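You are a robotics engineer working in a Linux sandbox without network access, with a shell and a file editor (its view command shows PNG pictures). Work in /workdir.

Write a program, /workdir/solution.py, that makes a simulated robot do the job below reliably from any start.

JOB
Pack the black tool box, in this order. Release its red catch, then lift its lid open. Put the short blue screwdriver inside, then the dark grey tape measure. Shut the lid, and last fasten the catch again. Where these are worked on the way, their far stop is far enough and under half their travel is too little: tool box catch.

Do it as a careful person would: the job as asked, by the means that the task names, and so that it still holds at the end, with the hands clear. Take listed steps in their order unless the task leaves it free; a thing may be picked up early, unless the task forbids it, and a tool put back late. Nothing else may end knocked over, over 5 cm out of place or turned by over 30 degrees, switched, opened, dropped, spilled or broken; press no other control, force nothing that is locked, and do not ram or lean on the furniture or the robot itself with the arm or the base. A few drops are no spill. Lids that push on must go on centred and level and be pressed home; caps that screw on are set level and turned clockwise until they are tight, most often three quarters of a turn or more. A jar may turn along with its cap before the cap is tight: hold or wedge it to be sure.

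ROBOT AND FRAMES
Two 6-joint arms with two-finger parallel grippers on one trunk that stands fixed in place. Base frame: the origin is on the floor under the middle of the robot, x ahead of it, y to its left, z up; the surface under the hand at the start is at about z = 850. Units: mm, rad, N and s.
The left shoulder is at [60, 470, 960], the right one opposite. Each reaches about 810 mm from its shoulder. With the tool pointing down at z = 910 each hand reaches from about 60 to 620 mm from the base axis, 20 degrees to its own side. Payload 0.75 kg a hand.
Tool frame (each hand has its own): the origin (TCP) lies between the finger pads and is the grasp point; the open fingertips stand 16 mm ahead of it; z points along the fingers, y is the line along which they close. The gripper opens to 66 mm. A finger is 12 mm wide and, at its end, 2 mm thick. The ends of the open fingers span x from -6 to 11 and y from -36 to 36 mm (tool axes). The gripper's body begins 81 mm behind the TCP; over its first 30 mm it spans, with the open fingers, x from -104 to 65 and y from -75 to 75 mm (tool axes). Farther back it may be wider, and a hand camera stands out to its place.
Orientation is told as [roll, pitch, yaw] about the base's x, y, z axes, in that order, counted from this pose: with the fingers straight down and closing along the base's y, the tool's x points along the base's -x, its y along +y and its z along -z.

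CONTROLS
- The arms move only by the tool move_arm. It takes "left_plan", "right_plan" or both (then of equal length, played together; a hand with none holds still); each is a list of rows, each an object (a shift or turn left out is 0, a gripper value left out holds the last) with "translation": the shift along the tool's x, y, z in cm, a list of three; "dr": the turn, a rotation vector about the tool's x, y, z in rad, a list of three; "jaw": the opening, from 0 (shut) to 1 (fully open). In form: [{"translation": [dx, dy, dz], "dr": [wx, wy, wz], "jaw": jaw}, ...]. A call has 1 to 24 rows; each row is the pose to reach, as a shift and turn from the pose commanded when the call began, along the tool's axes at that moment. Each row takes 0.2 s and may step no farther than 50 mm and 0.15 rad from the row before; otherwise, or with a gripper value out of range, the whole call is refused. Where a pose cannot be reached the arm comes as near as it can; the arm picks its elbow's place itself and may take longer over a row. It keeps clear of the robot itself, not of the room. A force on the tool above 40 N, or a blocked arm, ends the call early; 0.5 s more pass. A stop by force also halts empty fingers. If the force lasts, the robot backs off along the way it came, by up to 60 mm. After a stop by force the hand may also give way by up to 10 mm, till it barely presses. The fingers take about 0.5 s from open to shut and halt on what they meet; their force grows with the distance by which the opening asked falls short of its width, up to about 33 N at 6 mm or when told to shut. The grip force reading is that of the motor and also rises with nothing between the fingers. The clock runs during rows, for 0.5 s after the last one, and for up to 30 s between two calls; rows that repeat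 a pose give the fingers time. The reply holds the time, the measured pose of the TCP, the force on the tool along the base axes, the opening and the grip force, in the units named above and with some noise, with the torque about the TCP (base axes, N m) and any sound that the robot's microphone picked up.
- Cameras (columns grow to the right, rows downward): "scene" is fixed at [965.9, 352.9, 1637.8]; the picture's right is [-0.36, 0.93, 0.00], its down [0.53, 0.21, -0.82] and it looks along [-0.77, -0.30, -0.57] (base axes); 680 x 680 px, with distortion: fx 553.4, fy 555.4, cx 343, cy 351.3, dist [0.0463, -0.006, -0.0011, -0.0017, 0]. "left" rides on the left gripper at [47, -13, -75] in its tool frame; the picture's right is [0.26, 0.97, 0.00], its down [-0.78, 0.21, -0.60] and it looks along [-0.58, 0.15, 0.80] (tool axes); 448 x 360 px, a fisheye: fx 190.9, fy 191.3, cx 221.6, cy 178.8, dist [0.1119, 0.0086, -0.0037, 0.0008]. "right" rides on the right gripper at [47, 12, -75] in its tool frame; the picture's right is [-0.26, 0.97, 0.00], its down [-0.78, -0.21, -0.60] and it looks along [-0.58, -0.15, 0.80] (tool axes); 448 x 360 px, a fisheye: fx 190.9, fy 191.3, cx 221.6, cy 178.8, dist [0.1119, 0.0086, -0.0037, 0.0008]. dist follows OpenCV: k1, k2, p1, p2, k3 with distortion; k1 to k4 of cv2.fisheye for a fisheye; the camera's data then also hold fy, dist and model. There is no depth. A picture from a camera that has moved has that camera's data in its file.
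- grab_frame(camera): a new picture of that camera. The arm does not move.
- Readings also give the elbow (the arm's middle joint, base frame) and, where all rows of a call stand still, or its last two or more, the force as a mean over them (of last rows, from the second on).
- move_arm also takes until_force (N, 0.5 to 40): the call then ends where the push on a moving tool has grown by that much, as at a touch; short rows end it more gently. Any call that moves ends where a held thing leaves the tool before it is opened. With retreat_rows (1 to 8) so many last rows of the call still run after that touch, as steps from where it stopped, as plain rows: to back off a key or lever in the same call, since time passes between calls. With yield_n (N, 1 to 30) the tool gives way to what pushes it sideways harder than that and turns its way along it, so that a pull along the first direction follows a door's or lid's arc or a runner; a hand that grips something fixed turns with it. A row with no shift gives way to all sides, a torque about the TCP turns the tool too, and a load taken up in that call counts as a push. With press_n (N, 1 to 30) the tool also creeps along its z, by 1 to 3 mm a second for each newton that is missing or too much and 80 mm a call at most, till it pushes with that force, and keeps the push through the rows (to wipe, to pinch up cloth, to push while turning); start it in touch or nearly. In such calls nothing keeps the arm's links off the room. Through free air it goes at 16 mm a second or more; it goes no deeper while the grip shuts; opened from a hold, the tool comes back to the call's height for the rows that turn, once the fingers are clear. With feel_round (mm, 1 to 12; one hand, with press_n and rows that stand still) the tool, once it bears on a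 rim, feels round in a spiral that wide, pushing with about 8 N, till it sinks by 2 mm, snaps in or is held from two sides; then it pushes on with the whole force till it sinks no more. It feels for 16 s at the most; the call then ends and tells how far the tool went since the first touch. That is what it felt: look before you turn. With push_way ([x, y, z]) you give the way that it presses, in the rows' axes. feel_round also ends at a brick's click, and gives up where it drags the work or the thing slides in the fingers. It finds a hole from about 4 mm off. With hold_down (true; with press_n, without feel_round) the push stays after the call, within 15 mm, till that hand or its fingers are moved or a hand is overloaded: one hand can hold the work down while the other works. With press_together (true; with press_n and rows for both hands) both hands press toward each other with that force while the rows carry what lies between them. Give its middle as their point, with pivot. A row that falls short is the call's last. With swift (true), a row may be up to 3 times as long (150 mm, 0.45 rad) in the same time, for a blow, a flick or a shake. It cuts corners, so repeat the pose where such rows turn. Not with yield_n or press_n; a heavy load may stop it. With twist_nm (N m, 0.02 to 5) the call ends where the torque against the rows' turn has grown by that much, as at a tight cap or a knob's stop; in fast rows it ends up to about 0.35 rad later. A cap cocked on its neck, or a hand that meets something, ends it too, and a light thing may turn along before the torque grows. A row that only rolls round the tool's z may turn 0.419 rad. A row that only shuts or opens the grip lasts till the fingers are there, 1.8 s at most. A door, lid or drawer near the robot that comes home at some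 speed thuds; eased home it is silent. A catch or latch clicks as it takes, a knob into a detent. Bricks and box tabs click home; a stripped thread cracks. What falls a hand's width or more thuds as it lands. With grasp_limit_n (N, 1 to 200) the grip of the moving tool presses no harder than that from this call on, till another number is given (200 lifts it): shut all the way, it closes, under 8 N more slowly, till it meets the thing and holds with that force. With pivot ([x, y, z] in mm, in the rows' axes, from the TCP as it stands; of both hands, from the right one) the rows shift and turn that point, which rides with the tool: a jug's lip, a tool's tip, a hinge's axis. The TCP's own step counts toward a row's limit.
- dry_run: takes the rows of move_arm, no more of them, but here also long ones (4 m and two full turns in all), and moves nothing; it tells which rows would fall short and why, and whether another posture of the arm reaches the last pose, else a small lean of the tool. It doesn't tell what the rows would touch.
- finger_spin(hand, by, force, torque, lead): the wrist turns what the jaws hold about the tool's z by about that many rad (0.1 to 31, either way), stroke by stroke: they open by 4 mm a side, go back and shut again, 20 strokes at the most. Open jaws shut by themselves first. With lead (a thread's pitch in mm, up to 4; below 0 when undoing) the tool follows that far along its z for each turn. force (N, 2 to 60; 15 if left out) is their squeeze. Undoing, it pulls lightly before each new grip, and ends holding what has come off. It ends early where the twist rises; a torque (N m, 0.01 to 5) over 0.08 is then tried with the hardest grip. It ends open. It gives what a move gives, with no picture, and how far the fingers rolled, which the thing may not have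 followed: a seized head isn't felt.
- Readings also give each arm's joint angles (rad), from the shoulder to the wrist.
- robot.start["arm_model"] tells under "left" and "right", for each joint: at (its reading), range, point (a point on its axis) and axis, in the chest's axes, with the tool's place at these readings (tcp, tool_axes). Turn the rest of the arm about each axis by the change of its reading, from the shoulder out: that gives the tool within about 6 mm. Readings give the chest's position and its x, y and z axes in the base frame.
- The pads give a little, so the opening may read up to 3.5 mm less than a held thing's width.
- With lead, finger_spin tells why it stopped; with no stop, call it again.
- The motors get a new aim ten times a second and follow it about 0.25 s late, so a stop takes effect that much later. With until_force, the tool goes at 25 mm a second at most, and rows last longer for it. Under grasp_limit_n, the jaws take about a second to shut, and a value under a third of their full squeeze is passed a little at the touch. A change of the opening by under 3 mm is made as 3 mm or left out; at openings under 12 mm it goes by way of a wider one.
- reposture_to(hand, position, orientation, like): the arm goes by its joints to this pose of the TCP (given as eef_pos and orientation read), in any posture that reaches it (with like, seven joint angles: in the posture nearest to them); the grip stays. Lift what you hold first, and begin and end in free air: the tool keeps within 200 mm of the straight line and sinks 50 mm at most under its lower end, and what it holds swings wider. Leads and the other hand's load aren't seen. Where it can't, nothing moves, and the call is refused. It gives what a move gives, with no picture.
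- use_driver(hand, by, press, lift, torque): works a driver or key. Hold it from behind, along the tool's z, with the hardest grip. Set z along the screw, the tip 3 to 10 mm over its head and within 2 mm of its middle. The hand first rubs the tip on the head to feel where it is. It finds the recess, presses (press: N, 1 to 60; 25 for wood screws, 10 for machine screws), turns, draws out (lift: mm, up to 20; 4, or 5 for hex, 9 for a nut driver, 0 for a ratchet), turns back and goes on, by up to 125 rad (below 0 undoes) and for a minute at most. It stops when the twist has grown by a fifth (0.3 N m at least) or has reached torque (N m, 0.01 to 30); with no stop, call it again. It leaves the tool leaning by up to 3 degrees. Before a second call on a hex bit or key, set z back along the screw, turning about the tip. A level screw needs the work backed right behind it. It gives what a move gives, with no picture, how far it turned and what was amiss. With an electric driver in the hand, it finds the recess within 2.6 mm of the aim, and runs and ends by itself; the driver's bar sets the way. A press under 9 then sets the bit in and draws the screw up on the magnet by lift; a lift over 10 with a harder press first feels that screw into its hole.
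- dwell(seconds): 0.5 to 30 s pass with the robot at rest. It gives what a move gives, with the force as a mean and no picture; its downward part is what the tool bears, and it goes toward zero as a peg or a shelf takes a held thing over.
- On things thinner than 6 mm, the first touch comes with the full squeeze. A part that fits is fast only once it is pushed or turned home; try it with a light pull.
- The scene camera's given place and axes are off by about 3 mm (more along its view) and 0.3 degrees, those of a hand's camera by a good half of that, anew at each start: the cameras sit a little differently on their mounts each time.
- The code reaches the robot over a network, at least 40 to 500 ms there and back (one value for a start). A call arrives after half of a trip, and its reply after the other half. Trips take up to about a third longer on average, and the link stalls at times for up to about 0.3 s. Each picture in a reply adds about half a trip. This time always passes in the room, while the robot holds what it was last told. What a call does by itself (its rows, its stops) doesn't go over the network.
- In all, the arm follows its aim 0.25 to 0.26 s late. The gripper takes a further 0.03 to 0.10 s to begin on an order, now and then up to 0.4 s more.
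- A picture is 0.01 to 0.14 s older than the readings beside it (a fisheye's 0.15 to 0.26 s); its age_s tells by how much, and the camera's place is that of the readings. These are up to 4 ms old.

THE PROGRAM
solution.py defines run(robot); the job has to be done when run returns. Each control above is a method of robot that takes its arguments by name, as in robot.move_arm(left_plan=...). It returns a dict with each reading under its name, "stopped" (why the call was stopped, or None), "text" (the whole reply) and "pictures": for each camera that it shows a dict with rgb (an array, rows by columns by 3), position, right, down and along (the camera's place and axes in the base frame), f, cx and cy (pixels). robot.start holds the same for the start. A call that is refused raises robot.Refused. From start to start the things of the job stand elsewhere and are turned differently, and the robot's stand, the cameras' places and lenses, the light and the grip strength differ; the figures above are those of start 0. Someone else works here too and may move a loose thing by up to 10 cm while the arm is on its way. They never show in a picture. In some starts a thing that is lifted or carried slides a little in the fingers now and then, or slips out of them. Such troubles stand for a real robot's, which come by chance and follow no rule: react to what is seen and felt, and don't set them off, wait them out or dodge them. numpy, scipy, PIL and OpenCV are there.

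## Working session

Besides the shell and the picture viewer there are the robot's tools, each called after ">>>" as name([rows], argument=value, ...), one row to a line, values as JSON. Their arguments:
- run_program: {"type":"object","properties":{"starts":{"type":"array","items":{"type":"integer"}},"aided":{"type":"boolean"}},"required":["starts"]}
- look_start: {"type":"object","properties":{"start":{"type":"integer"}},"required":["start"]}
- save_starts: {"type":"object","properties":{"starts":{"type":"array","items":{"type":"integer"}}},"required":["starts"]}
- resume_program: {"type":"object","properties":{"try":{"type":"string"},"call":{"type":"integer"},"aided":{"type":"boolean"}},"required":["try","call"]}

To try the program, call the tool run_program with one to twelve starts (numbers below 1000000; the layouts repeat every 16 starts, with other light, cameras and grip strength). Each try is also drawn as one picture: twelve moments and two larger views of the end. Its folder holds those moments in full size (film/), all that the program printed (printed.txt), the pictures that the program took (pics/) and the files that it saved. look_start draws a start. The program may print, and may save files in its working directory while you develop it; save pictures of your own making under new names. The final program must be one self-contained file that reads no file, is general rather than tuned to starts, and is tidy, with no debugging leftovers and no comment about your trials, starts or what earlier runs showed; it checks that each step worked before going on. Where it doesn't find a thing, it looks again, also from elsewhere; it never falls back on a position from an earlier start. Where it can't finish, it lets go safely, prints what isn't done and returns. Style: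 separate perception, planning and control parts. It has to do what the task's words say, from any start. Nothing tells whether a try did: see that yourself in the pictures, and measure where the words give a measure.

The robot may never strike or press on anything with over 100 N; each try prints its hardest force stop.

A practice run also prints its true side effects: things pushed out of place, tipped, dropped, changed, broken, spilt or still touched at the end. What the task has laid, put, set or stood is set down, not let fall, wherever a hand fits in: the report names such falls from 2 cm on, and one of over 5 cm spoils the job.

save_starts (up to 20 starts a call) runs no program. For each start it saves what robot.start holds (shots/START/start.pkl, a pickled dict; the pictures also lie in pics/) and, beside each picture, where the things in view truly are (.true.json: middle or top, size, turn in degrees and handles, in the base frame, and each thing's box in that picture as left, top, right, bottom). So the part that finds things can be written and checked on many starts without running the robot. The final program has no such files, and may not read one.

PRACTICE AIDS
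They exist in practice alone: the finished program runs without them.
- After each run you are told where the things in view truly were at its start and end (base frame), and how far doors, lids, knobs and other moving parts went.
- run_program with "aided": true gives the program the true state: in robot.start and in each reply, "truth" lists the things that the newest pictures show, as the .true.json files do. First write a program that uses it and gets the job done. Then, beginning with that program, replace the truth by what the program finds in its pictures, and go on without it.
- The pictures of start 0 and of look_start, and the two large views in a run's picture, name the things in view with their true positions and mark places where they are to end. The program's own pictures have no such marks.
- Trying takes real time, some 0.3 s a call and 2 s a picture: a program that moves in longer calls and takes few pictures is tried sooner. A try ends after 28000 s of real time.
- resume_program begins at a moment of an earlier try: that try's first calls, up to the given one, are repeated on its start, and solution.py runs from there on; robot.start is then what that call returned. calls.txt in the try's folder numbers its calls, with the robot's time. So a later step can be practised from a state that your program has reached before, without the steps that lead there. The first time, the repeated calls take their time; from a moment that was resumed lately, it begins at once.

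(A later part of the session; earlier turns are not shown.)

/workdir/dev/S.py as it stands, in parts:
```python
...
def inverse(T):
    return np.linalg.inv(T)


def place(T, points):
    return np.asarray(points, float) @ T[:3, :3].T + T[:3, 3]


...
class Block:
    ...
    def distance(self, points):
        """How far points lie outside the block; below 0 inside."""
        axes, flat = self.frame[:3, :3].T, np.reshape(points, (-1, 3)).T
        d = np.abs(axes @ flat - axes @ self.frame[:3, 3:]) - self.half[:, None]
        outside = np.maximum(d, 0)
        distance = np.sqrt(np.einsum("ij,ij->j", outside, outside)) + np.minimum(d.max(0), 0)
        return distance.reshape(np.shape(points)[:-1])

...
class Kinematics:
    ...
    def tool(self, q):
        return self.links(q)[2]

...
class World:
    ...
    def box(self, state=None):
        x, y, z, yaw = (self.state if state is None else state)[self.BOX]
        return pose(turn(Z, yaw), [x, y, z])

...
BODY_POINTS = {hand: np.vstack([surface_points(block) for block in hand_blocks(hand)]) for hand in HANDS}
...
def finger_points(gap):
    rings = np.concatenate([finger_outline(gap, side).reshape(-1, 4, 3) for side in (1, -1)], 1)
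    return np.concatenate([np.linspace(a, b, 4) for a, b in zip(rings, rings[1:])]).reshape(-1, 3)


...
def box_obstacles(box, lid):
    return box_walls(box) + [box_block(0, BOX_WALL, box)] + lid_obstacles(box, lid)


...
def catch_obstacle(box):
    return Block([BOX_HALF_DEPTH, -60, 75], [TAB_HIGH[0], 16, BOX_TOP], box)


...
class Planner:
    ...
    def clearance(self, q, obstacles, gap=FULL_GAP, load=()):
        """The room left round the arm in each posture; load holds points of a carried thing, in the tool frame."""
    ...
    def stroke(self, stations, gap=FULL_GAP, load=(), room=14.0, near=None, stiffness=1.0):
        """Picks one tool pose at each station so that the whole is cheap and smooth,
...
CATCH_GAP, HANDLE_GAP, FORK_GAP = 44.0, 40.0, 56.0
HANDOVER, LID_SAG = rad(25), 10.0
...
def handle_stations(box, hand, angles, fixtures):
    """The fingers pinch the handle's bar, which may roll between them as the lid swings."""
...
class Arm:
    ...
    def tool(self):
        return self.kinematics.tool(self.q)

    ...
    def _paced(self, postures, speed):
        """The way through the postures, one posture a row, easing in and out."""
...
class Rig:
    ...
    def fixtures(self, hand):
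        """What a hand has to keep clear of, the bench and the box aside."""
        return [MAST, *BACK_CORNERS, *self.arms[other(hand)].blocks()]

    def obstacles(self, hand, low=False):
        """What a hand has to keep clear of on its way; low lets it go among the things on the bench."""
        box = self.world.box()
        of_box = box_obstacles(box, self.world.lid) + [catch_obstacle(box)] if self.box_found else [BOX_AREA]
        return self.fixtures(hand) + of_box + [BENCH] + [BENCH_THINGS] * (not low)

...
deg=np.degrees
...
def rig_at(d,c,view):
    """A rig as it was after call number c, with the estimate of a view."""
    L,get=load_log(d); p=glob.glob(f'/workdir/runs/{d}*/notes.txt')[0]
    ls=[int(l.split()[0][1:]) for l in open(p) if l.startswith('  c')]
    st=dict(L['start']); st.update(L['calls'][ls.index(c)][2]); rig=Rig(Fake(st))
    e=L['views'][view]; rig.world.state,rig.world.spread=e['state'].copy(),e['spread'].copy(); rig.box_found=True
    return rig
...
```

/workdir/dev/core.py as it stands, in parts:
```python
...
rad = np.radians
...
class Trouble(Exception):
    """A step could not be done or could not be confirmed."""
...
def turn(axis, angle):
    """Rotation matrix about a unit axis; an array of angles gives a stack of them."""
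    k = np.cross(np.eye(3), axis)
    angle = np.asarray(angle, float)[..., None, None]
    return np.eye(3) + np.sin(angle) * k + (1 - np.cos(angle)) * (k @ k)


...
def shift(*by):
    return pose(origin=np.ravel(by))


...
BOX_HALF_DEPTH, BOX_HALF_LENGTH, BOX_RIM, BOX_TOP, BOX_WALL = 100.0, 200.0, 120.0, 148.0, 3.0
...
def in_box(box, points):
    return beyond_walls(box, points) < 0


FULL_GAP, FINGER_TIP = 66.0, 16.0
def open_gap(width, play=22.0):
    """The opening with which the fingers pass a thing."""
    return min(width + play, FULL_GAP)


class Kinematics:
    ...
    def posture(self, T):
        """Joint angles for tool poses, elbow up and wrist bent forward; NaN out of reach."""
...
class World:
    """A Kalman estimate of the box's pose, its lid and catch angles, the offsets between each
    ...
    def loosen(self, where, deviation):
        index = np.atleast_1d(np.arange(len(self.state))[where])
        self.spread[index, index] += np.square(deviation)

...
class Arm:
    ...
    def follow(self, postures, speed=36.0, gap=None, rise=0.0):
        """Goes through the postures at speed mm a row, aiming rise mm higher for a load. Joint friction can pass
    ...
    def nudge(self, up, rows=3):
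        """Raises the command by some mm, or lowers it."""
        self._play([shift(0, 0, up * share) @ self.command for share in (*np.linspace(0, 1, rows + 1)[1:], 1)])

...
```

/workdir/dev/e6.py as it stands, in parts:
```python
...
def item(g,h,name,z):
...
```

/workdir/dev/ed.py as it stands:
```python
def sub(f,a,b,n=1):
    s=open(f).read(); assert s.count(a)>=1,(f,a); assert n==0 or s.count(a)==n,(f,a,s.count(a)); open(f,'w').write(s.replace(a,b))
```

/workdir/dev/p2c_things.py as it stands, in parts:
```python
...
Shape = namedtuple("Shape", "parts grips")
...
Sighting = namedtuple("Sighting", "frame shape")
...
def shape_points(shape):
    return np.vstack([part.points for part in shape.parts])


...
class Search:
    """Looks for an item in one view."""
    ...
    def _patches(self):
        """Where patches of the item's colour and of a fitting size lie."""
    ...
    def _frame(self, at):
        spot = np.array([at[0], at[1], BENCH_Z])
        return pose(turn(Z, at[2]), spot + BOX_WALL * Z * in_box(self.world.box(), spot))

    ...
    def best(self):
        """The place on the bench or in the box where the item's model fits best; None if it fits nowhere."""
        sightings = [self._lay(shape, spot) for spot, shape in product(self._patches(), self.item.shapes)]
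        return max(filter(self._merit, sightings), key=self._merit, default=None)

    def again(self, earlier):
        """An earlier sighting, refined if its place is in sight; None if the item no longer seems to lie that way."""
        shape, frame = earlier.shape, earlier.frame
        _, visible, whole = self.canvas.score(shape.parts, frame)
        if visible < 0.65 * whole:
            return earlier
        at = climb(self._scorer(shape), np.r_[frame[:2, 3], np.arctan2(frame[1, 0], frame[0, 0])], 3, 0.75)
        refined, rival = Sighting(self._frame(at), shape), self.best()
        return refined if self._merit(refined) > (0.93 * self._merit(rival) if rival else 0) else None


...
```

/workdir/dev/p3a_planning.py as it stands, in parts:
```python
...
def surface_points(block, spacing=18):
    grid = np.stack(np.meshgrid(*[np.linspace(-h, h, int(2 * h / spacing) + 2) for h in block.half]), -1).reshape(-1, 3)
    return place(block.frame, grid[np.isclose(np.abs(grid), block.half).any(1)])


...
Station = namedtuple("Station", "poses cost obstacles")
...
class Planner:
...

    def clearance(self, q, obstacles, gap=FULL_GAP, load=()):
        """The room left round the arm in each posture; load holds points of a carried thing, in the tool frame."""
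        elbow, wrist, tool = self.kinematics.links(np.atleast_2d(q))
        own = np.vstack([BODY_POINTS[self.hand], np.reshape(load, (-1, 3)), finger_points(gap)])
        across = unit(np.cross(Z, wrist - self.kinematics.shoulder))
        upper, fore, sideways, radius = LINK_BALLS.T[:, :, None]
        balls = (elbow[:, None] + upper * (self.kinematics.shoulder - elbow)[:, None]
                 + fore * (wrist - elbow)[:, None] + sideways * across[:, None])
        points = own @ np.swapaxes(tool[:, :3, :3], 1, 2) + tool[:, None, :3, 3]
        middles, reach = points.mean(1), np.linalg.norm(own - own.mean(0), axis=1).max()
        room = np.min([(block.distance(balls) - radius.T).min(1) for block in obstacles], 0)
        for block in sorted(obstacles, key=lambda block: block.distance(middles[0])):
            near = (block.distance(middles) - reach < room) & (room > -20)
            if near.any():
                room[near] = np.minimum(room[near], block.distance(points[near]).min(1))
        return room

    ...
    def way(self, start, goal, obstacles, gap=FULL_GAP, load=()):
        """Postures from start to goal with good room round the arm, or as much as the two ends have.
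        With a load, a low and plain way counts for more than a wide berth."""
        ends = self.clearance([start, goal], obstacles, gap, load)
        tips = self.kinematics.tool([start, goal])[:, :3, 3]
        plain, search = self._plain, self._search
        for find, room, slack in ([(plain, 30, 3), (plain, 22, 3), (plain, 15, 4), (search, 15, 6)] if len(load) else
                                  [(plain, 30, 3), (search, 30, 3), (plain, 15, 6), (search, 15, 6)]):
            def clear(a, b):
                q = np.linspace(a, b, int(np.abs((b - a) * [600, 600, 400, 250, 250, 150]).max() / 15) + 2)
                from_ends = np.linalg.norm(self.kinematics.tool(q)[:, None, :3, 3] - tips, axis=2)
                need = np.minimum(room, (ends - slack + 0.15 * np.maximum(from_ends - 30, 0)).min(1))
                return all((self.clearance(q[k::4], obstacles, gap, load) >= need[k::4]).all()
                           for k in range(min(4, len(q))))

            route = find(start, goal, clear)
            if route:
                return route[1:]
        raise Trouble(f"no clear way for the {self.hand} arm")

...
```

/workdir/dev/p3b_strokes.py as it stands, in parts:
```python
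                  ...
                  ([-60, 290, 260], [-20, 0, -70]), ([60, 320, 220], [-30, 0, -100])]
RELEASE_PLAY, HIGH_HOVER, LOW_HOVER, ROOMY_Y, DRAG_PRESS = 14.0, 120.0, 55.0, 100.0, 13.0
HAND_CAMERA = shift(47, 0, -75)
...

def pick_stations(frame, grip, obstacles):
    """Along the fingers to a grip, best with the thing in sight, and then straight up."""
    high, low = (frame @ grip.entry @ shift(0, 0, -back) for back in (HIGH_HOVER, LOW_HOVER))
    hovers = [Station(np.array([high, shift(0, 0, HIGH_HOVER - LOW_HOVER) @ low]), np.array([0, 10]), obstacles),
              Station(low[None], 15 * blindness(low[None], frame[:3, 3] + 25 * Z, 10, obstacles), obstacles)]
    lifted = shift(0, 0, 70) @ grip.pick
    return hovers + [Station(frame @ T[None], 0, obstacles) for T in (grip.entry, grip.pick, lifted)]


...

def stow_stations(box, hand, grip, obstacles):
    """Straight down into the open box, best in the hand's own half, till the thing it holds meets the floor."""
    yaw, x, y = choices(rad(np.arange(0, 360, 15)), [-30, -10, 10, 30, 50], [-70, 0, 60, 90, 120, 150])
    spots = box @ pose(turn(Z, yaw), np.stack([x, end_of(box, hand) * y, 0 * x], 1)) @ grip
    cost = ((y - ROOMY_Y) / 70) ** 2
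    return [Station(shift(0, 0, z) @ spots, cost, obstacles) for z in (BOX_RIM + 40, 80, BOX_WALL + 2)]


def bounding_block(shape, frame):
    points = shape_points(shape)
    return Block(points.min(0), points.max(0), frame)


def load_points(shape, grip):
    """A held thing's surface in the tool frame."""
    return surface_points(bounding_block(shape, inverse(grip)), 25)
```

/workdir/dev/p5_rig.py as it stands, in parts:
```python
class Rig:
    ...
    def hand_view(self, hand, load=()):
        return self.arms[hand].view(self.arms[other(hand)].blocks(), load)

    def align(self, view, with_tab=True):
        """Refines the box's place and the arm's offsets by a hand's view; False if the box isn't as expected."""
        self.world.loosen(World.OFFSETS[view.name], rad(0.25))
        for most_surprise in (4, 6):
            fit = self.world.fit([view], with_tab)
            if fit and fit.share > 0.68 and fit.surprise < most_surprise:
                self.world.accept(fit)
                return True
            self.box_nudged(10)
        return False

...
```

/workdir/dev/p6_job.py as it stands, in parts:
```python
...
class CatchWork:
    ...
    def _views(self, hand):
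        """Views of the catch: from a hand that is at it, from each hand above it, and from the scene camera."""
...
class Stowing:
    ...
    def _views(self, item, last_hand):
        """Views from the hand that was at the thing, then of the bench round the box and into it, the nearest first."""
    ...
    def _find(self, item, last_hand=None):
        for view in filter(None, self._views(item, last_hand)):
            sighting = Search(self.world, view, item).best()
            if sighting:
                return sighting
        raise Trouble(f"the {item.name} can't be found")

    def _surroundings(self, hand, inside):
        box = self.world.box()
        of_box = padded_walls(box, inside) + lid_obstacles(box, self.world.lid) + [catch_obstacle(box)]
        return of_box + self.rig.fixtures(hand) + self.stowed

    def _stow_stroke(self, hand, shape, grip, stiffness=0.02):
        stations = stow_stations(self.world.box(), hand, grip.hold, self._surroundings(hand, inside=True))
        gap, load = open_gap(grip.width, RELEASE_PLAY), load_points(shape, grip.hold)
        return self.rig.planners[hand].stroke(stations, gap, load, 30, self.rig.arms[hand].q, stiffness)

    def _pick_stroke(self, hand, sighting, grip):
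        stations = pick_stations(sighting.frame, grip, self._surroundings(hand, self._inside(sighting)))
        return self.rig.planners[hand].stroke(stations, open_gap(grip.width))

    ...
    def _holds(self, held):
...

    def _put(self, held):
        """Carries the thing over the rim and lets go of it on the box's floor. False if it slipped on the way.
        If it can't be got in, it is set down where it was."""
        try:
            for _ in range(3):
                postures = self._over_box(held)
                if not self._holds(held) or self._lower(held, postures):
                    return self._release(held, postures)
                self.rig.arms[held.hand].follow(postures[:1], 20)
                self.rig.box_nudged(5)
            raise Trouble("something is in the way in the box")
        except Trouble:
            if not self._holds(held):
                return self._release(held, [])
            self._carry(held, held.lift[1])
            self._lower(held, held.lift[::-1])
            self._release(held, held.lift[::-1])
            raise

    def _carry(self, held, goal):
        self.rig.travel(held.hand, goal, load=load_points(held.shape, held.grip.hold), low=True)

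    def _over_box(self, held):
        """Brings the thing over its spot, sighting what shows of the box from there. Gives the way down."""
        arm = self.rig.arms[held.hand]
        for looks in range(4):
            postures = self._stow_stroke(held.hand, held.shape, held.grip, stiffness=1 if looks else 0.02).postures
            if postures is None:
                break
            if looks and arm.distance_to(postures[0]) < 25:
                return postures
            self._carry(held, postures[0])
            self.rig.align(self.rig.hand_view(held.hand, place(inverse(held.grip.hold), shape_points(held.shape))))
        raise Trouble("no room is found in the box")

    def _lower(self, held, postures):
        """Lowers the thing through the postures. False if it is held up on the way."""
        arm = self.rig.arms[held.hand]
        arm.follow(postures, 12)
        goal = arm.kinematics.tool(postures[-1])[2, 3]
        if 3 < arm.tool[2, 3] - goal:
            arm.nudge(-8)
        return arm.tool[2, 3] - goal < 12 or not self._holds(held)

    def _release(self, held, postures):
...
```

View /workdir/tmp/a.png

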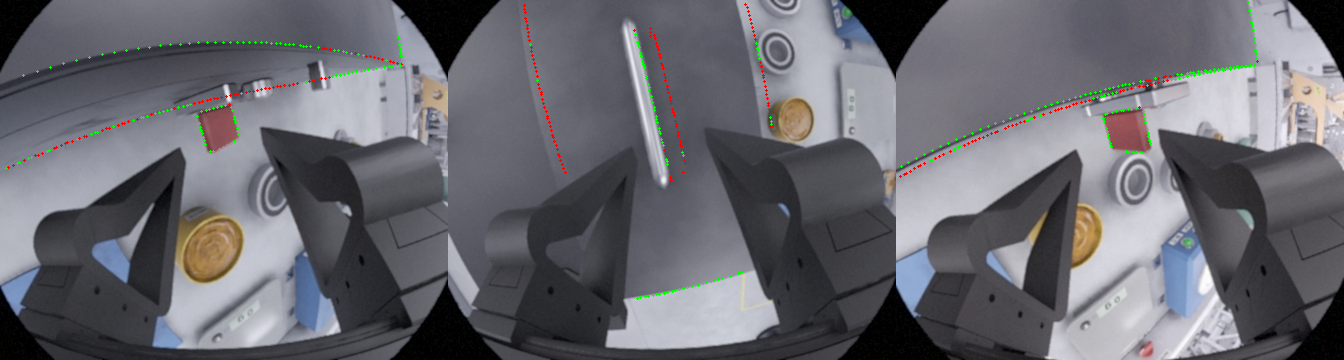

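```bash
cd /workdir/dev; cat > w1.py <<'E'
from S import *
rig=rig_at('021_start2012',26,11); h='right'; arm=rig.arms[h]; P=rig.planners[h]; box=rig.world.box()
st=P.stroke(handle_stations(box,h,(0,HANDOVER),rig.fixtures(h)),HANDLE_GAP)
way=P.way(arm.q,st.postures[0],rig.obstacles(h),44); print(deg(np.vstack([arm.q,*way])).round())
route=arm._paced(np.vstack([arm.q,*way]),36); obs=box_obstacles(box,0)+[catch_obstacle(box)]
for q in np.vstack([arm.q,route]):
    T=arm.kinematics.tool(q); pts=np.vstack([BODY_POINTS[h],finger_points(44)]); w=place(T,pts)
    d=np.array([b.distance(w) for b in obs]); i,j=np.unravel_index(d.argmin(),d.shape)
    print(place(inverse(box),T[:3,3]).round(),P.clearance(q,obs,44).round(),'hand',d.min().round(),i,pts[j].round())
E
python w1.py
```

```text
[[ 23.  38.  58.  37.  87.  11.]
 [ 32.  25.  55.  26.  92.  63.]
 [ 45.   3.  85.   9.  71. 127.]]
[135. -76. 121.] [-12.] hand -12.0 7 [ 9. 24. 16.]
[131. -73. 131.] [-15.] hand -15.0 7 [ 9. 24. 16.]
[122. -66. 150.] [-0.] hand -0.0 7 [-3. 22. 16.]
[112. -61. 170.] [-1.] hand -1.0 5 [  9. -24.  16.]
[103. -56. 188.] [16.] hand 16.0 5 [ -3. -24.  16.]
[ 93. -52. 207.] [35.] hand 35.0 5 [ -3. -24.  16.]
[ 82. -48. 225.] [54.] hand 54.0 5 [ -3. -24.  16.]
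[ 73. -45. 231.] [48.] hand 48.0 6 [  9. -24.  16.]
[ 63. -41. 232.] [40.] hand 40.0 6 [  9. -24.  16.]
[ 53. -39. 232.] [33.] hand 33.0 6 [  9. -24.  16.]
[ 43. -37. 232.] [27.] hand 27.0 6 [  9. -24.  16.]
[ 32. -36. 232.] [22.] hand 22.0 6 [ -3. -24.  16.]
[ 21. -35. 232.] [22.] hand 22.0 6 [ -3. -24.  16.]
[  9. -35. 232.] [22.] hand 22.0 6 [ -3. -22.  16.]
[ -2. -36. 231.] [26.] hand 26.0 6 [ -3. -22.  16.]
[ -8. -37. 230.] [29.] hand 29.0 6 [ -3. -22.  16.]
```

```bash
cd /workdir/dev; python - <<'E'
from ed import sub
# per-obstacle margins
sub('p3a_planning.py','''    def clearance(self, q, obstacles, gap=FULL_GAP, load=()):
        """The room left round the arm in each posture; load holds points of a carried thing, in the tool frame."""''',
'''    def clearance(self, q, obstacles, gap=FULL_GAP, load=(), margins=0.0):
        """The room left round the arm in each posture, beyond a margin for each obstacle and posture.
        load holds points of a carried thing, in the tool frame."""''')
sub('p3a_planning.py','''        room = np.min([(block.distance(balls) - radius.T).min(1) for block in obstacles], 0)
        for block in sorted(obstacles, key=lambda block: block.distance(middles[0])):
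            near = (block.distance(middles) - reach < room) & (room > -20)
            if near.any():
                room[near] = np.minimum(room[near], block.distance(points[near]).min(1))
''','''        pairs = list(zip(obstacles, np.broadcast_to(margins, (len(obstacles), len(points)))))
        room = np.min([(block.distance(balls) - radius.T).min(1) - margin for block, margin in pairs], 0)
        for block, margin in sorted(pairs, key=lambda pair: pair[0].distance(middles[0])):
            near = (block.distance(middles) - reach - margin < room) & (room > -20)
            if near.any():
                room[near] = np.minimum(room[near], block.distance(points[near]).min(1) - margin[near])
''')
sub('p3a_planning.py','''        """Postures from start to goal with good room round the arm, or as much as the two ends have.
        With a load, a low and plain way counts for more than a wide berth."""
        ends = self.clearance([start, goal], obstacles, gap, load)
''','''        """Postures from start to goal with good room between the arm and each obstacle, or as much as the two
        ends have. With a load, a plain way counts for more than a wide berth."""
        ends = np.array([self.clearance([start, goal], [block], gap, load) for block in obstacles])[:, None]
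''')
sub('p3a_planning.py','''        for find, room, slack in ([(plain, 30, 3), (plain, 22, 3), (plain, 15, 4), (search, 15, 6)] if len(load) else
                                  [(plain, 30, 3), (search, 30, 3), (plain, 15, 6), (search, 15, 6)]):
''','''        roomy = [(plain, 30, 3), (plain, 22, 3) if len(load) else (search, 30, 3)]
        for find, room, slack in roomy + [(plain, 15, 5), (search, 15, 6), (search, 8, 8)]:
''')
sub('p3a_planning.py','''                need = np.minimum(room, (ends - slack + 0.15 * np.maximum(from_ends - 30, 0)).min(1))
                return all((self.clearance(q[k::4], obstacles, gap, load) >= need[k::4]).all()
''','''                margins = np.minimum(room, (ends - slack + 0.15 * np.maximum(from_ends - 30, 0)).min(2))
                return all((self.clearance(q[k::4], obstacles, gap, load, margins[:, k::4]) >= 0).all()
''')
# swing
sub('p3b_strokes.py','''def pick_stations(frame, grip, obstacles):
    """Along the fingers to a grip, best with the thing in sight, and then straight up."""
    high, low''','''def swing_radius(shape, grip):
    """How far a held thing reaches from the line between the pads, round which it can swing."""
    return np.linalg.norm(place(inverse(grip.hold), shape_points(shape))[:, ::2], axis=1).max()


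def swing_depth(shape, grip):
    """How much lower than it was taken a held thing can come to hang."""
    return max(swing_radius(shape, grip) - grip.hold[2, 3], 0) + SLIDE


def carry_height(shape, grip):
    return BOX_RIM + 15 + swing_depth(shape, grip)


def pick_stations(sighting, grip, obstacles):
    """Along the fingers to a grip, best with the thing in sight, and then straight up, best to above the rim."""
    frame = sighting.frame
    high, low''')
sub('p3b_strokes.py','''    lifted = shift(0, 0, 70) @ grip.pick
    return hovers + [Station(frame @ T[None], 0, obstacles) for T in (grip.entry, grip.pick, lifted)]''',
'''    lifted, raised = (shift(0, 0, up) @ grip.pick for up in (70, carry_height(sighting.shape, grip)))
    return (hovers + [Station(frame @ T[None], 0, obstacles) for T in (grip.entry, grip.pick, lifted)]
            + [Station(frame @ [raised, lifted], np.array([0, 25]), obstacles)])''')
sub('p3b_strokes.py','''def stow_stations(box, hand, grip, obstacles):''','''def stow_stations(box, hand, shape, grip, obstacles):''')
sub('p3b_strokes.py','''0 * x], 1)) @ grip
    cost = ((y - ROOMY_Y) / 70) ** 2
    return [Station(shift(0, 0, z) @ spots, cost, obstacles) for z in (BOX_RIM + 40, 80, BOX_WALL + 2)]''',
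'''0 * x], 1)) @ grip.hold
    cost = ((y - ROOMY_Y) / 70) ** 2
    return [Station(shift(0, 0, z) @ spots, cost, obstacles) for z in (carry_height(shape, grip), 85, BOX_WALL + 2)]''')
sub('p3b_strokes.py','''    """A held thing's surface in the tool frame."""
    return surface_points(bounding_block(shape, inverse(grip)), 25)''',
'''    """A held thing's surface in the tool frame."""
    return surface_points(bounding_block(shape, inverse(grip.hold)), 25)


def swung_points(shape, grip):
    """The same, with the places where its far end may be if it swings down."""
    arc = turn(Y, rad(np.arange(-60, 61, 15))) @ Z
    return np.vstack([load_points(shape, grip), arc * swing_radius(shape, grip)])''')
sub('p3b_strokes.py','''RELEASE_PLAY, HIGH_HOVER, LOW_HOVER, ROOMY_Y, DRAG_PRESS = 14.0, 120.0, 55.0, 100.0, 13.0''',
'''HIGH_HOVER, LOW_HOVER, ROOMY_Y = 120.0, 55.0, 100.0
RELEASE_PLAY, SLIDE, DRAG_PRESS = 14.0, 15.0, 13.0''')
sub('p6_job.py','''        stations = stow_stations(self.world.box(), hand, grip.hold, self._surroundings(hand, inside=True))
        gap, load = open_gap(grip.width, RELEASE_PLAY), load_points(shape, grip.hold)''',
'''        stations = stow_stations(self.world.box(), hand, shape, grip, self._surroundings(hand, inside=True))
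        gap, load = open_gap(grip.width, RELEASE_PLAY), load_points(shape, grip)''')
sub('p6_job.py','pick_stations(sighting.frame, grip,','pick_stations(sighting, grip,')
sub('p6_job.py','self._carry(held, held.lift[1])','self._carry(held, held.lift[-1])')
sub('p6_job.py','load=load_points(held.shape, held.grip.hold), low=True','load=swung_points(held.shape, held.grip), low=True')
sub('p6_job.py','''            self.rig.align(self.rig.hand_view(held.hand, place(inverse(held.grip.hold), shape_points(held.shape))))
''','''            view = self.rig.hand_view(held.hand, place(inverse(held.grip.hold), shape_points(held.shape)))
            if not self.rig.align(view, must_show=False):
                raise Trouble("the box doesn't look as expected")
''')
sub('p6_job.py','''        """Lowers the thing through the postures. False if it is held up on the way."""
        arm = self.rig.arms[held.hand]
        arm.follow(postures, 12)
        goal = arm.kinematics.tool(postures[-1])[2, 3]
        if 3 < arm.tool[2, 3] - goal:
            arm.nudge(-8)
        return arm.tool[2, 3] - goal < 12 or not self._holds(held)
''','''        """Lowers the thing until it bears on the ground, which is early if it has swung down in the fingers.
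        False if the hand is held up higher than that can explain."""
        arm = self.rig.arms[held.hand]
        arm.follow(postures, 12)
        goal, before = arm.kinematics.tool(postures[-1])[2, 3], np.inf
        while goal + 3 < arm.tool[2, 3] < before - 3 and self._holds(held):
            before = arm.tool[2, 3]
            arm.nudge(-8)
        return arm.tool[2, 3] - goal < swing_depth(held.shape, held.grip) or not self._holds(held)
''')
sub('p5_rig.py','''    def align(self, view, with_tab=True):
        """Refines the box's place and the arm's offsets by a hand's view; False if the box isn't as expected."""
        self.world.loosen(World.OFFSETS[view.name], rad(0.25))
        for most_surprise in (4, 6):
            fit = self.world.fit([view], with_tab)
            if fit and fit.share > 0.68 and fit.surprise < most_surprise:
''','''    def align(self, view, with_tab=True, must_show=True):
        """Refines the box's place and the arm's offsets by a hand's view; False if the box isn't as expected."""
        self.world.loosen(World.OFFSETS[view.name], rad(0.25))
        for most_surprise in (4, 6):
            fit = self.world.fit([view], with_tab)
            if fit is None and not must_show:
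                return True
            if fit and fit.share > (0.58 if fit.score > 50 else 0.68) and fit.surprise < most_surprise:
''')
# glimpse
sub('p2c_things.py','''    def again(self, earlier):''','''    def glimpse(self):
        """A sighting without grips, where the item's colour shows in the box though no model fits there,
        as when it leans on a wall. None if there is no such place."""
        spots = [spot for spot in self._patches() if in_box(self.world.box(), spot)]
        return Sighting(self._frame([*spots[0][:2], 0]), Shape(self.item.shapes[0].parts, [])) if spots else None

    def again(self, earlier):''')
sub('p6_job.py','''        for view in filter(None, self._views(item, last_hand)):
            sighting = Search(self.world, view, item).best()
            if sighting:
                return sighting
        raise Trouble(f"the {item.name} can't be found")
''','''        glimpse = None
        for view in filter(None, self._views(item, last_hand)):
            search = Search(self.world, view, item)
            sighting = search.best()
            if sighting:
                return sighting
            glimpse = glimpse or search.glimpse()
        if glimpse and last_hand:
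            return glimpse
        raise Trouble(f"the {item.name} can't be found")
''')
E
./build.sh dbg.py; python w1.py; awk 'length>120{print FILENAME":"FNR": "length}' p[0-9]*.py
```

```text
[[ 23.  38.  58.  37.  87.  11.]
 [ 34. -15.  70.  12.  42. 117.]
 [ 45.   3.  85.   9.  71. 127.]]
[135. -76. 121.] [-12.] hand -12.0 7 [ 9. 24. 16.]
[137. -75. 133.] [-9.] hand -9.0 7 [ 9. 22. 16.]
[140. -72. 158.] [10.] hand 10.0 7 [ 9. 22. 16.]
[142. -70. 184.] [21.] hand 21.0 7 [  9. -22.  16.]
[143. -69. 211.] [40.] hand 40.0 7 [  9. -24.  16.]
[143. -68. 239.] [66.] hand 66.0 7 [  9. -24.  16.]
[141. -68. 268.] [93.] hand 93.0 7 [  9. -24.  16.]
[138. -69. 297.] [122.] hand 122.0 7 [ -3. -24.  16.]
[133. -71. 327.] [151.] hand 151.0 7 [ -3. -24.  16.]
[126. -74. 357.] [172.] hand 172.0 6 [ 21. -41. -25.]
[118. -78. 387.] [194.] hand 194.0 6 [ 18. -37. -15.]
[108. -82. 417.] [218.] hand 218.0 6 [ 18. -37. -15.]
[ 96. -88. 447.] [231.] hand 240.0 6 [ -2. -76. -80.]
[ 82. -95. 476.] [238.] hand 258.0 6 [-35. -76. -80.]
[  67. -102.  504.] [245.] hand 276.0 6 [-35. -76. -80.]
[  51. -111.  532.] [251.] hand 295.0 6 [-35. -76. -80.]
[  33. -121.  559.] [257.] hand 316.0 6 [-35. -76. -80.]
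[  33. -114.  546.] [257.] hand 306.0 6 [-35. -76. -80.]
[  39. -100.  513.] [254.] hand 282.0 6 [-35. -76. -80.]
[ 43. -88. 480.] [250.] hand 258.0 6 [-35. -76. -80.]
[ 44. -76. 446.] [232.] hand 232.0 6 [ -9. -33.  -5.]
[ 43. -65. 412.] [199.] hand 199.0 6 [ -3. -24.  16.]
[ 39. -56. 378.] [164.] hand 164.0 6 [ -3. -24.  16.]
[ 33. -48. 344.] [130.] hand 130.0 6 [ -3. -24.  16.]
[ 24. -43. 309.] [96.] hand 96.0 6 [ -3. -24.  16.]
[ 12. -39. 276.] [64.] hand 64.0 6 [ -3. -24.  16.]
[ -1. -37. 245.] [37.] hand 37.0 6 [ -3. -22.  16.]
[ -8. -37. 230.] [29.] hand 29.0 6 [ -3. -22.  16.]
```

```bash
cd /workdir; ls; ls dev; wc -l dev/p*.py; cat dev/build.sh; ls runs | tail -20
```

```text
bak
dev
pics
runs
shots
solution.py
start0
tmp
S.py
bench.py
build.sh
core.py
dbg.py
devutil.py
drop.py
ds.py
e1.py
e2.py
e3.py
e4.py
e5.py
e6.py
e7.py
e8.py
ed.py
f1.py
f2.py
f3.py
f4.py
f5.py
fit.py
fr.py
fs.py
hd.py
hl.py
ih.py
ih2.py
it.py
lib.py
mk.sh
mkb.py
p1_geometry.py
p2a_camera.py
p2b_world.py
p2c_things.py
p3a_planning.py
p3b_strokes.py
p4_control.py
p5_rig.py
p6_job.py
rig.py
rim.py
st.sh
sv.py
sw.py
t.py
t2.py
tl.py
ver.py
w1.py
  223 dev/p1_geometry.py
  108 dev/p2a_camera.py
  265 dev/p2b_world.py
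  240 dev/p2c_things.py
  198 dev/p3a_planning.py
  165 dev/p3b_strokes.py
  163 dev/p4_control.py
  154 dev/p5_rig.py
  436 dev/p6_job.py
 1952 total
#!/bin/bash
cd /workdir/dev
cat p[0-9]*.py > core.py
cat core.py devutil.py > S.py
if [ -n "$1" ]; then cat S.py "$@" | grep -v '^from S import' > ../solution.py; fi
020_start1008
020_start1009
020_start1010
020_start1011
021_start2004
021_start2005
021_start2006
021_start2007
021_start2012
021_start2013
021_start2014
021_start2015
021_start2016
021_start2027
021_start2028
021_start2029
022_start2012
022_start2028
023_start2012
023_start2028
```

```bash
cd /workdir/dev; cat p3a_planning.py
```

```text
# ======================================================================================
# Planning: what the arms can reach, and ways between postures
# ======================================================================================

MAST = Block([-250, -45, BENCH_Z], [-150, 55, 1700])
BENCH = Block([-500, -1500, 0], [1500, 1500, BENCH_Z])
BENCH_THINGS = Block([180, -1500, 0], [1500, 1500, BENCH_Z + 45])
BOX_AREA = Block([150, -380, BENCH_Z], [650, 380, BENCH_Z + 200])
BACK_CORNERS = [Block([690, side * 330, BENCH_Z], [1200, side * 1200, 1500]) for side in (1, -1)]


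def hand_blocks(hand, frame=np.eye(4)):
    """The gripper's body in the tool frame: rail, motor, bracket, fisheye and wrist."""
    y = -12 if hand == "left" else 12
    return [Block(low, high, frame) for low, high in (
        ([-35, -76, -107], [30, 76, -80]), ([-60, -22, -142], [20, 22, -107]), ([-112, -24, -146], [-58, 24, -100]),
        ([30, y - 11, -98], [65, y + 11, -74]), ([-42, -42, -215], [42, 42, -142]))]


def surface_points(block, spacing=18):
    grid = np.stack(np.meshgrid(*[np.linspace(-h, h, int(2 * h / spacing) + 2) for h in block.half]), -1).reshape(-1, 3)
    return place(block.frame, grid[np.isclose(np.abs(grid), block.half).any(1)])


BODY_POINTS = {hand: np.vstack([surface_points(block) for block in hand_blocks(hand)]) for hand in HANDS}


# Balls that cover the arm: share of the way from the elbow to the shoulder and to the wrist, side offset, radius.
LINK_BALLS = np.array([(t, 0, 0, 35) for t in (0.3, 0.4, 0.5, 0.6)] + [(0.2, 0, 0, 45), (0, -0.17, 0, 50)]
                      + [(0, t, side, 21) for t in (-0.08, 0, 0.08, 0.16) for side in (-31, 0, 31)]
                      + [(0, t, 0, 23) for t in np.arange(0.24, 0.67, 0.06)]
                      + [(0, t, 0, 43) for t in (0.75, 0.87)] + [(0, 1, 0, 34)])


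def finger_points(gap):
    rings = np.concatenate([finger_outline(gap, side).reshape(-1, 4, 3) for side in (1, -1)], 1)
    return np.concatenate([np.linspace(a, b, 4) for a, b in zip(rings, rings[1:])]).reshape(-1, 3)


def arm_blocks(kinematics, q):
    """An arm at rest, as an obstacle for the other."""
    elbow, wrist, tool = kinematics.links(q)
    blocks = hand_blocks(kinematics.hand, tool) + [Block([-25, -60, -80], [30, 60, 16], tool),
                                                   Block([-75, -75, -110], [75, 75, 30], shift(kinematics.shoulder))]
    for a, b in ((kinematics.shoulder, elbow), (elbow, wrist)):
        frame = pose(aimed(b - a, np.cross(b - a, Z) + 1e-6 * X), a)
        blocks.append(Block([-50, -40, -60], [50, 40, np.linalg.norm(b - a) + 20], frame))
    return blocks


def lid_obstacles(box, lid):
    """The lid and its handle."""
    top, r, end = box @ lid_turn(lid), HANDLE_RADIUS, HANDLE_HALF_LENGTH + HANDLE_RADIUS
    return [box_block(BOX_RIM, BOX_TOP, top), Block([-r, -end, BOX_TOP], [r, end, HANDLE_Z + r], top)]


def box_obstacles(box, lid):
    return box_walls(box) + [box_block(0, BOX_WALL, box)] + lid_obstacles(box, lid)


def padded_walls(box, inside):
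    """The walls for close work, padded on their far side so that nothing seems to pass through them."""
    return box_walls(box, 30) if inside else [box_block(0, BOX_RIM, box)]


def catch_obstacle(box):
    return Block([BOX_HALF_DEPTH, -60, 75], [TAB_HIGH[0], 16, BOX_TOP], box)


Station = namedtuple("Station", "poses cost obstacles")
Stroke = namedtuple("Stroke", "cost hand postures")


class Planner:
    """Tests postures of one arm and finds clear ways between them. Postures are true joint angles."""

    def __init__(self, kinematics, world):
        self.kinematics, self.world, self.hand = kinematics, world, kinematics.hand

    def ease(self, q):
        """The least angle left to a joint's stop, a straight elbow or a straight wrist; below 0 is out of reach."""
        read = q - self.world.offsets(self.hand)
        low = np.maximum(self.kinematics.low + rad(3), rad([-150, -90, 28, -160, 16, -180]))
        high = np.minimum(self.kinematics.high - rad(3), rad([150, 90, 160, 160, 180, 180]))
        return np.nan_to_num(np.minimum(read - low, high - read).min(-1), nan=-np.pi)

    def clearance(self, q, obstacles, gap=FULL_GAP, load=(), margins=0.0):
        """The room left round the arm in each posture, beyond a margin for each obstacle and posture.
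        load holds points of a carried thing, in the tool frame."""
        elbow, wrist, tool = self.kinematics.links(np.atleast_2d(q))
        own = np.vstack([BODY_POINTS[self.hand], np.reshape(load, (-1, 3)), finger_points(gap)])
        across = unit(np.cross(Z, wrist - self.kinematics.shoulder))
        upper, fore, sideways, radius = LINK_BALLS.T[:, :, None]
        balls = (elbow[:, None] + upper * (self.kinematics.shoulder - elbow)[:, None]
                 + fore * (wrist - elbow)[:, None] + sideways * across[:, None])
        points = own @ np.swapaxes(tool[:, :3, :3], 1, 2) + tool[:, None, :3, 3]
        middles, reach = points.mean(1), np.linalg.norm(own - own.mean(0), axis=1).max()
        pairs = list(zip(obstacles, np.broadcast_to(margins, (len(obstacles), len(points)))))
        room = np.min([(block.distance(balls) - radius.T).min(1) - margin for block, margin in pairs], 0)
        for block, margin in sorted(pairs, key=lambda pair: pair[0].distance(middles[0])):
            near = (block.distance(middles) - reach - margin < room) & (room > -20)
            if near.any():
                room[near] = np.minimum(room[near], block.distance(points[near]).min(1) - margin[near])
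        return room

    def strain(self, q, obstacles, gap=FULL_GAP, load=(), room=14.0):
        """A cost for each posture that grows near the arm's limits, as the elbow straightens, and near obstacles."""
        ease = self.ease(q)
        cost = 3 * np.maximum(1 - ease / rad(20), 0) ** 2 + (np.maximum(rad(85) - q[:, 2], 0) / rad(30)) ** 2
        reached = ease > 0
        if reached.any():
            tight = np.maximum(1 - self.clearance(q[reached], obstacles, gap, load) / room, 0)
            cost[reached] += np.where(tight < 0.8, 8 * tight ** 2, np.inf)
        return np.where(reached, cost, np.inf)

    def stroke(self, stations, gap=FULL_GAP, load=(), room=14.0, near=None, stiffness=1.0):
        """Picks one tool pose at each station so that the whole is cheap and smooth,
        beginning near a posture if one is given."""
        chains, totals = np.reshape([] if near is None else near, (1, -1 if near is not None else 0, 6)), np.zeros(1)
        for station in stations:
            q = self.kinematics.posture(station.poses)
            cost = station.cost + self.strain(q, station.obstacles, gap, load, room)
            q, cost = q[np.isfinite(cost)], cost[np.isfinite(cost)]
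            if len(q) == 0:
                return Stroke(np.inf, self.hand, None)
            steps = np.zeros((1, len(q)))
            if chains.shape[1]:
                weight = stiffness if station is stations[0] else 1
                steps = weight * (((q - chains[:, -1, None]) / rad(12)) ** 2).sum(-1)
            best = (totals[:, None] + steps).argmin(0)
            totals = totals[best] + steps[best, np.arange(len(q))] + cost
            chains = np.concatenate([chains[best], q[:, None]], 1)
        return Stroke(totals.min() / len(stations), self.hand, chains[totals.argmin(), -len(stations):])

    def way(self, start, goal, obstacles, gap=FULL_GAP, load=()):
        """Postures from start to goal with good room between the arm and each obstacle, or as much as the two
        ends have. With a load, a plain way counts for more than a wide berth."""
        ends = np.array([self.clearance([start, goal], [block], gap, load) for block in obstacles])[:, None]
        tips = self.kinematics.tool([start, goal])[:, :3, 3]
        plain, search = self._plain, self._search
        roomy = [(plain, 30, 3), (plain, 22, 3) if len(load) else (search, 30, 3)]
        for find, room, slack in roomy + [(plain, 15, 5), (search, 15, 6), (search, 8, 8)]:
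            def clear(a, b):
                q = np.linspace(a, b, int(np.abs((b - a) * [600, 600, 400, 250, 250, 150]).max() / 15) + 2)
                from_ends = np.linalg.norm(self.kinematics.tool(q)[:, None, :3, 3] - tips, axis=2)
                margins = np.minimum(room, (ends - slack + 0.15 * np.maximum(from_ends - 30, 0)).min(2))
                return all((self.clearance(q[k::4], obstacles, gap, load, margins[:, k::4]) >= 0).all()
                           for k in range(min(4, len(q))))

            route = find(start, goal, clear)
            if route:
                return route[1:]
        raise Trouble(f"no clear way for the {self.hand} arm")

    def _plain(self, start, goal, clear):
        """The straight way, or one with a single corner that is no higher than it has to be."""
        if clear(start, goal):
            return [start, goal]
        low, high = sorted((start, goal), key=lambda q: self.kinematics.tool(q)[2, 3])
        tools = self.kinematics.tool(np.linspace(high, low, 6))
        tools[:, 2, 3] = tools[0, 2, 3]
        shifts = [shift(x, 0, up) for x in (0, -50, 50, -100) for up in (0, 20)]
        corners = self.kinematics.posture(np.concatenate([aside @ tools[1:] for aside in shifts]))
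        for via in corners[self.ease(corners) > 0]:
            if clear(start, via) and clear(via, goal):
                return [start, via, goal]
        return None

    def _search(self, start, goal, clear):
        """Grows a tree of clear moves from either end until the two can be joined."""
        rng, trees = np.random.default_rng(0), ([[start]], [[goal]])
        for attempt in range(400):
            mine, theirs = trees[attempt % 2], trees[1 - attempt % 2]
            branch = mine[rng.integers(len(mine))]
            step = rng.normal(size=6) * rad([18, 14, 16, 18, 18, 18]) + rad([0, -8, -6, 0, 4, 0])
            via = branch[-1] + rng.uniform(0.3, 1) * (step + rng.uniform(0, 0.4) * (theirs[0][0] - branch[-1]))
            if self.ease(via) > 0 and clear(via, branch[-1]):
                mine.append(branch + [via])
                for twig in sorted(theirs, key=lambda b: np.abs(b[-1] - via).sum())[:2]:
                    if clear(via, twig[-1]):
                        route = mine[-1] + twig[::-1]
                        return self._tightened(route[::-1] if attempt % 2 else route, clear)
        return None

    @staticmethod
    def _tightened(route, clear):
        """Drops the corners of a way that aren't needed and draws the others in."""
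        for _ in range(4):
            for k in range(len(route) - 2, 0, -1):
                before, after = route[k - 1], route[k + 1]
                nearer = 0.7 * route[k] + 0.15 * (before + after)
                if clear(before, after):
                    del route[k]
                elif clear(before, nearer) and clear(nearer, after):
                    route[k] = nearer
        return route
```

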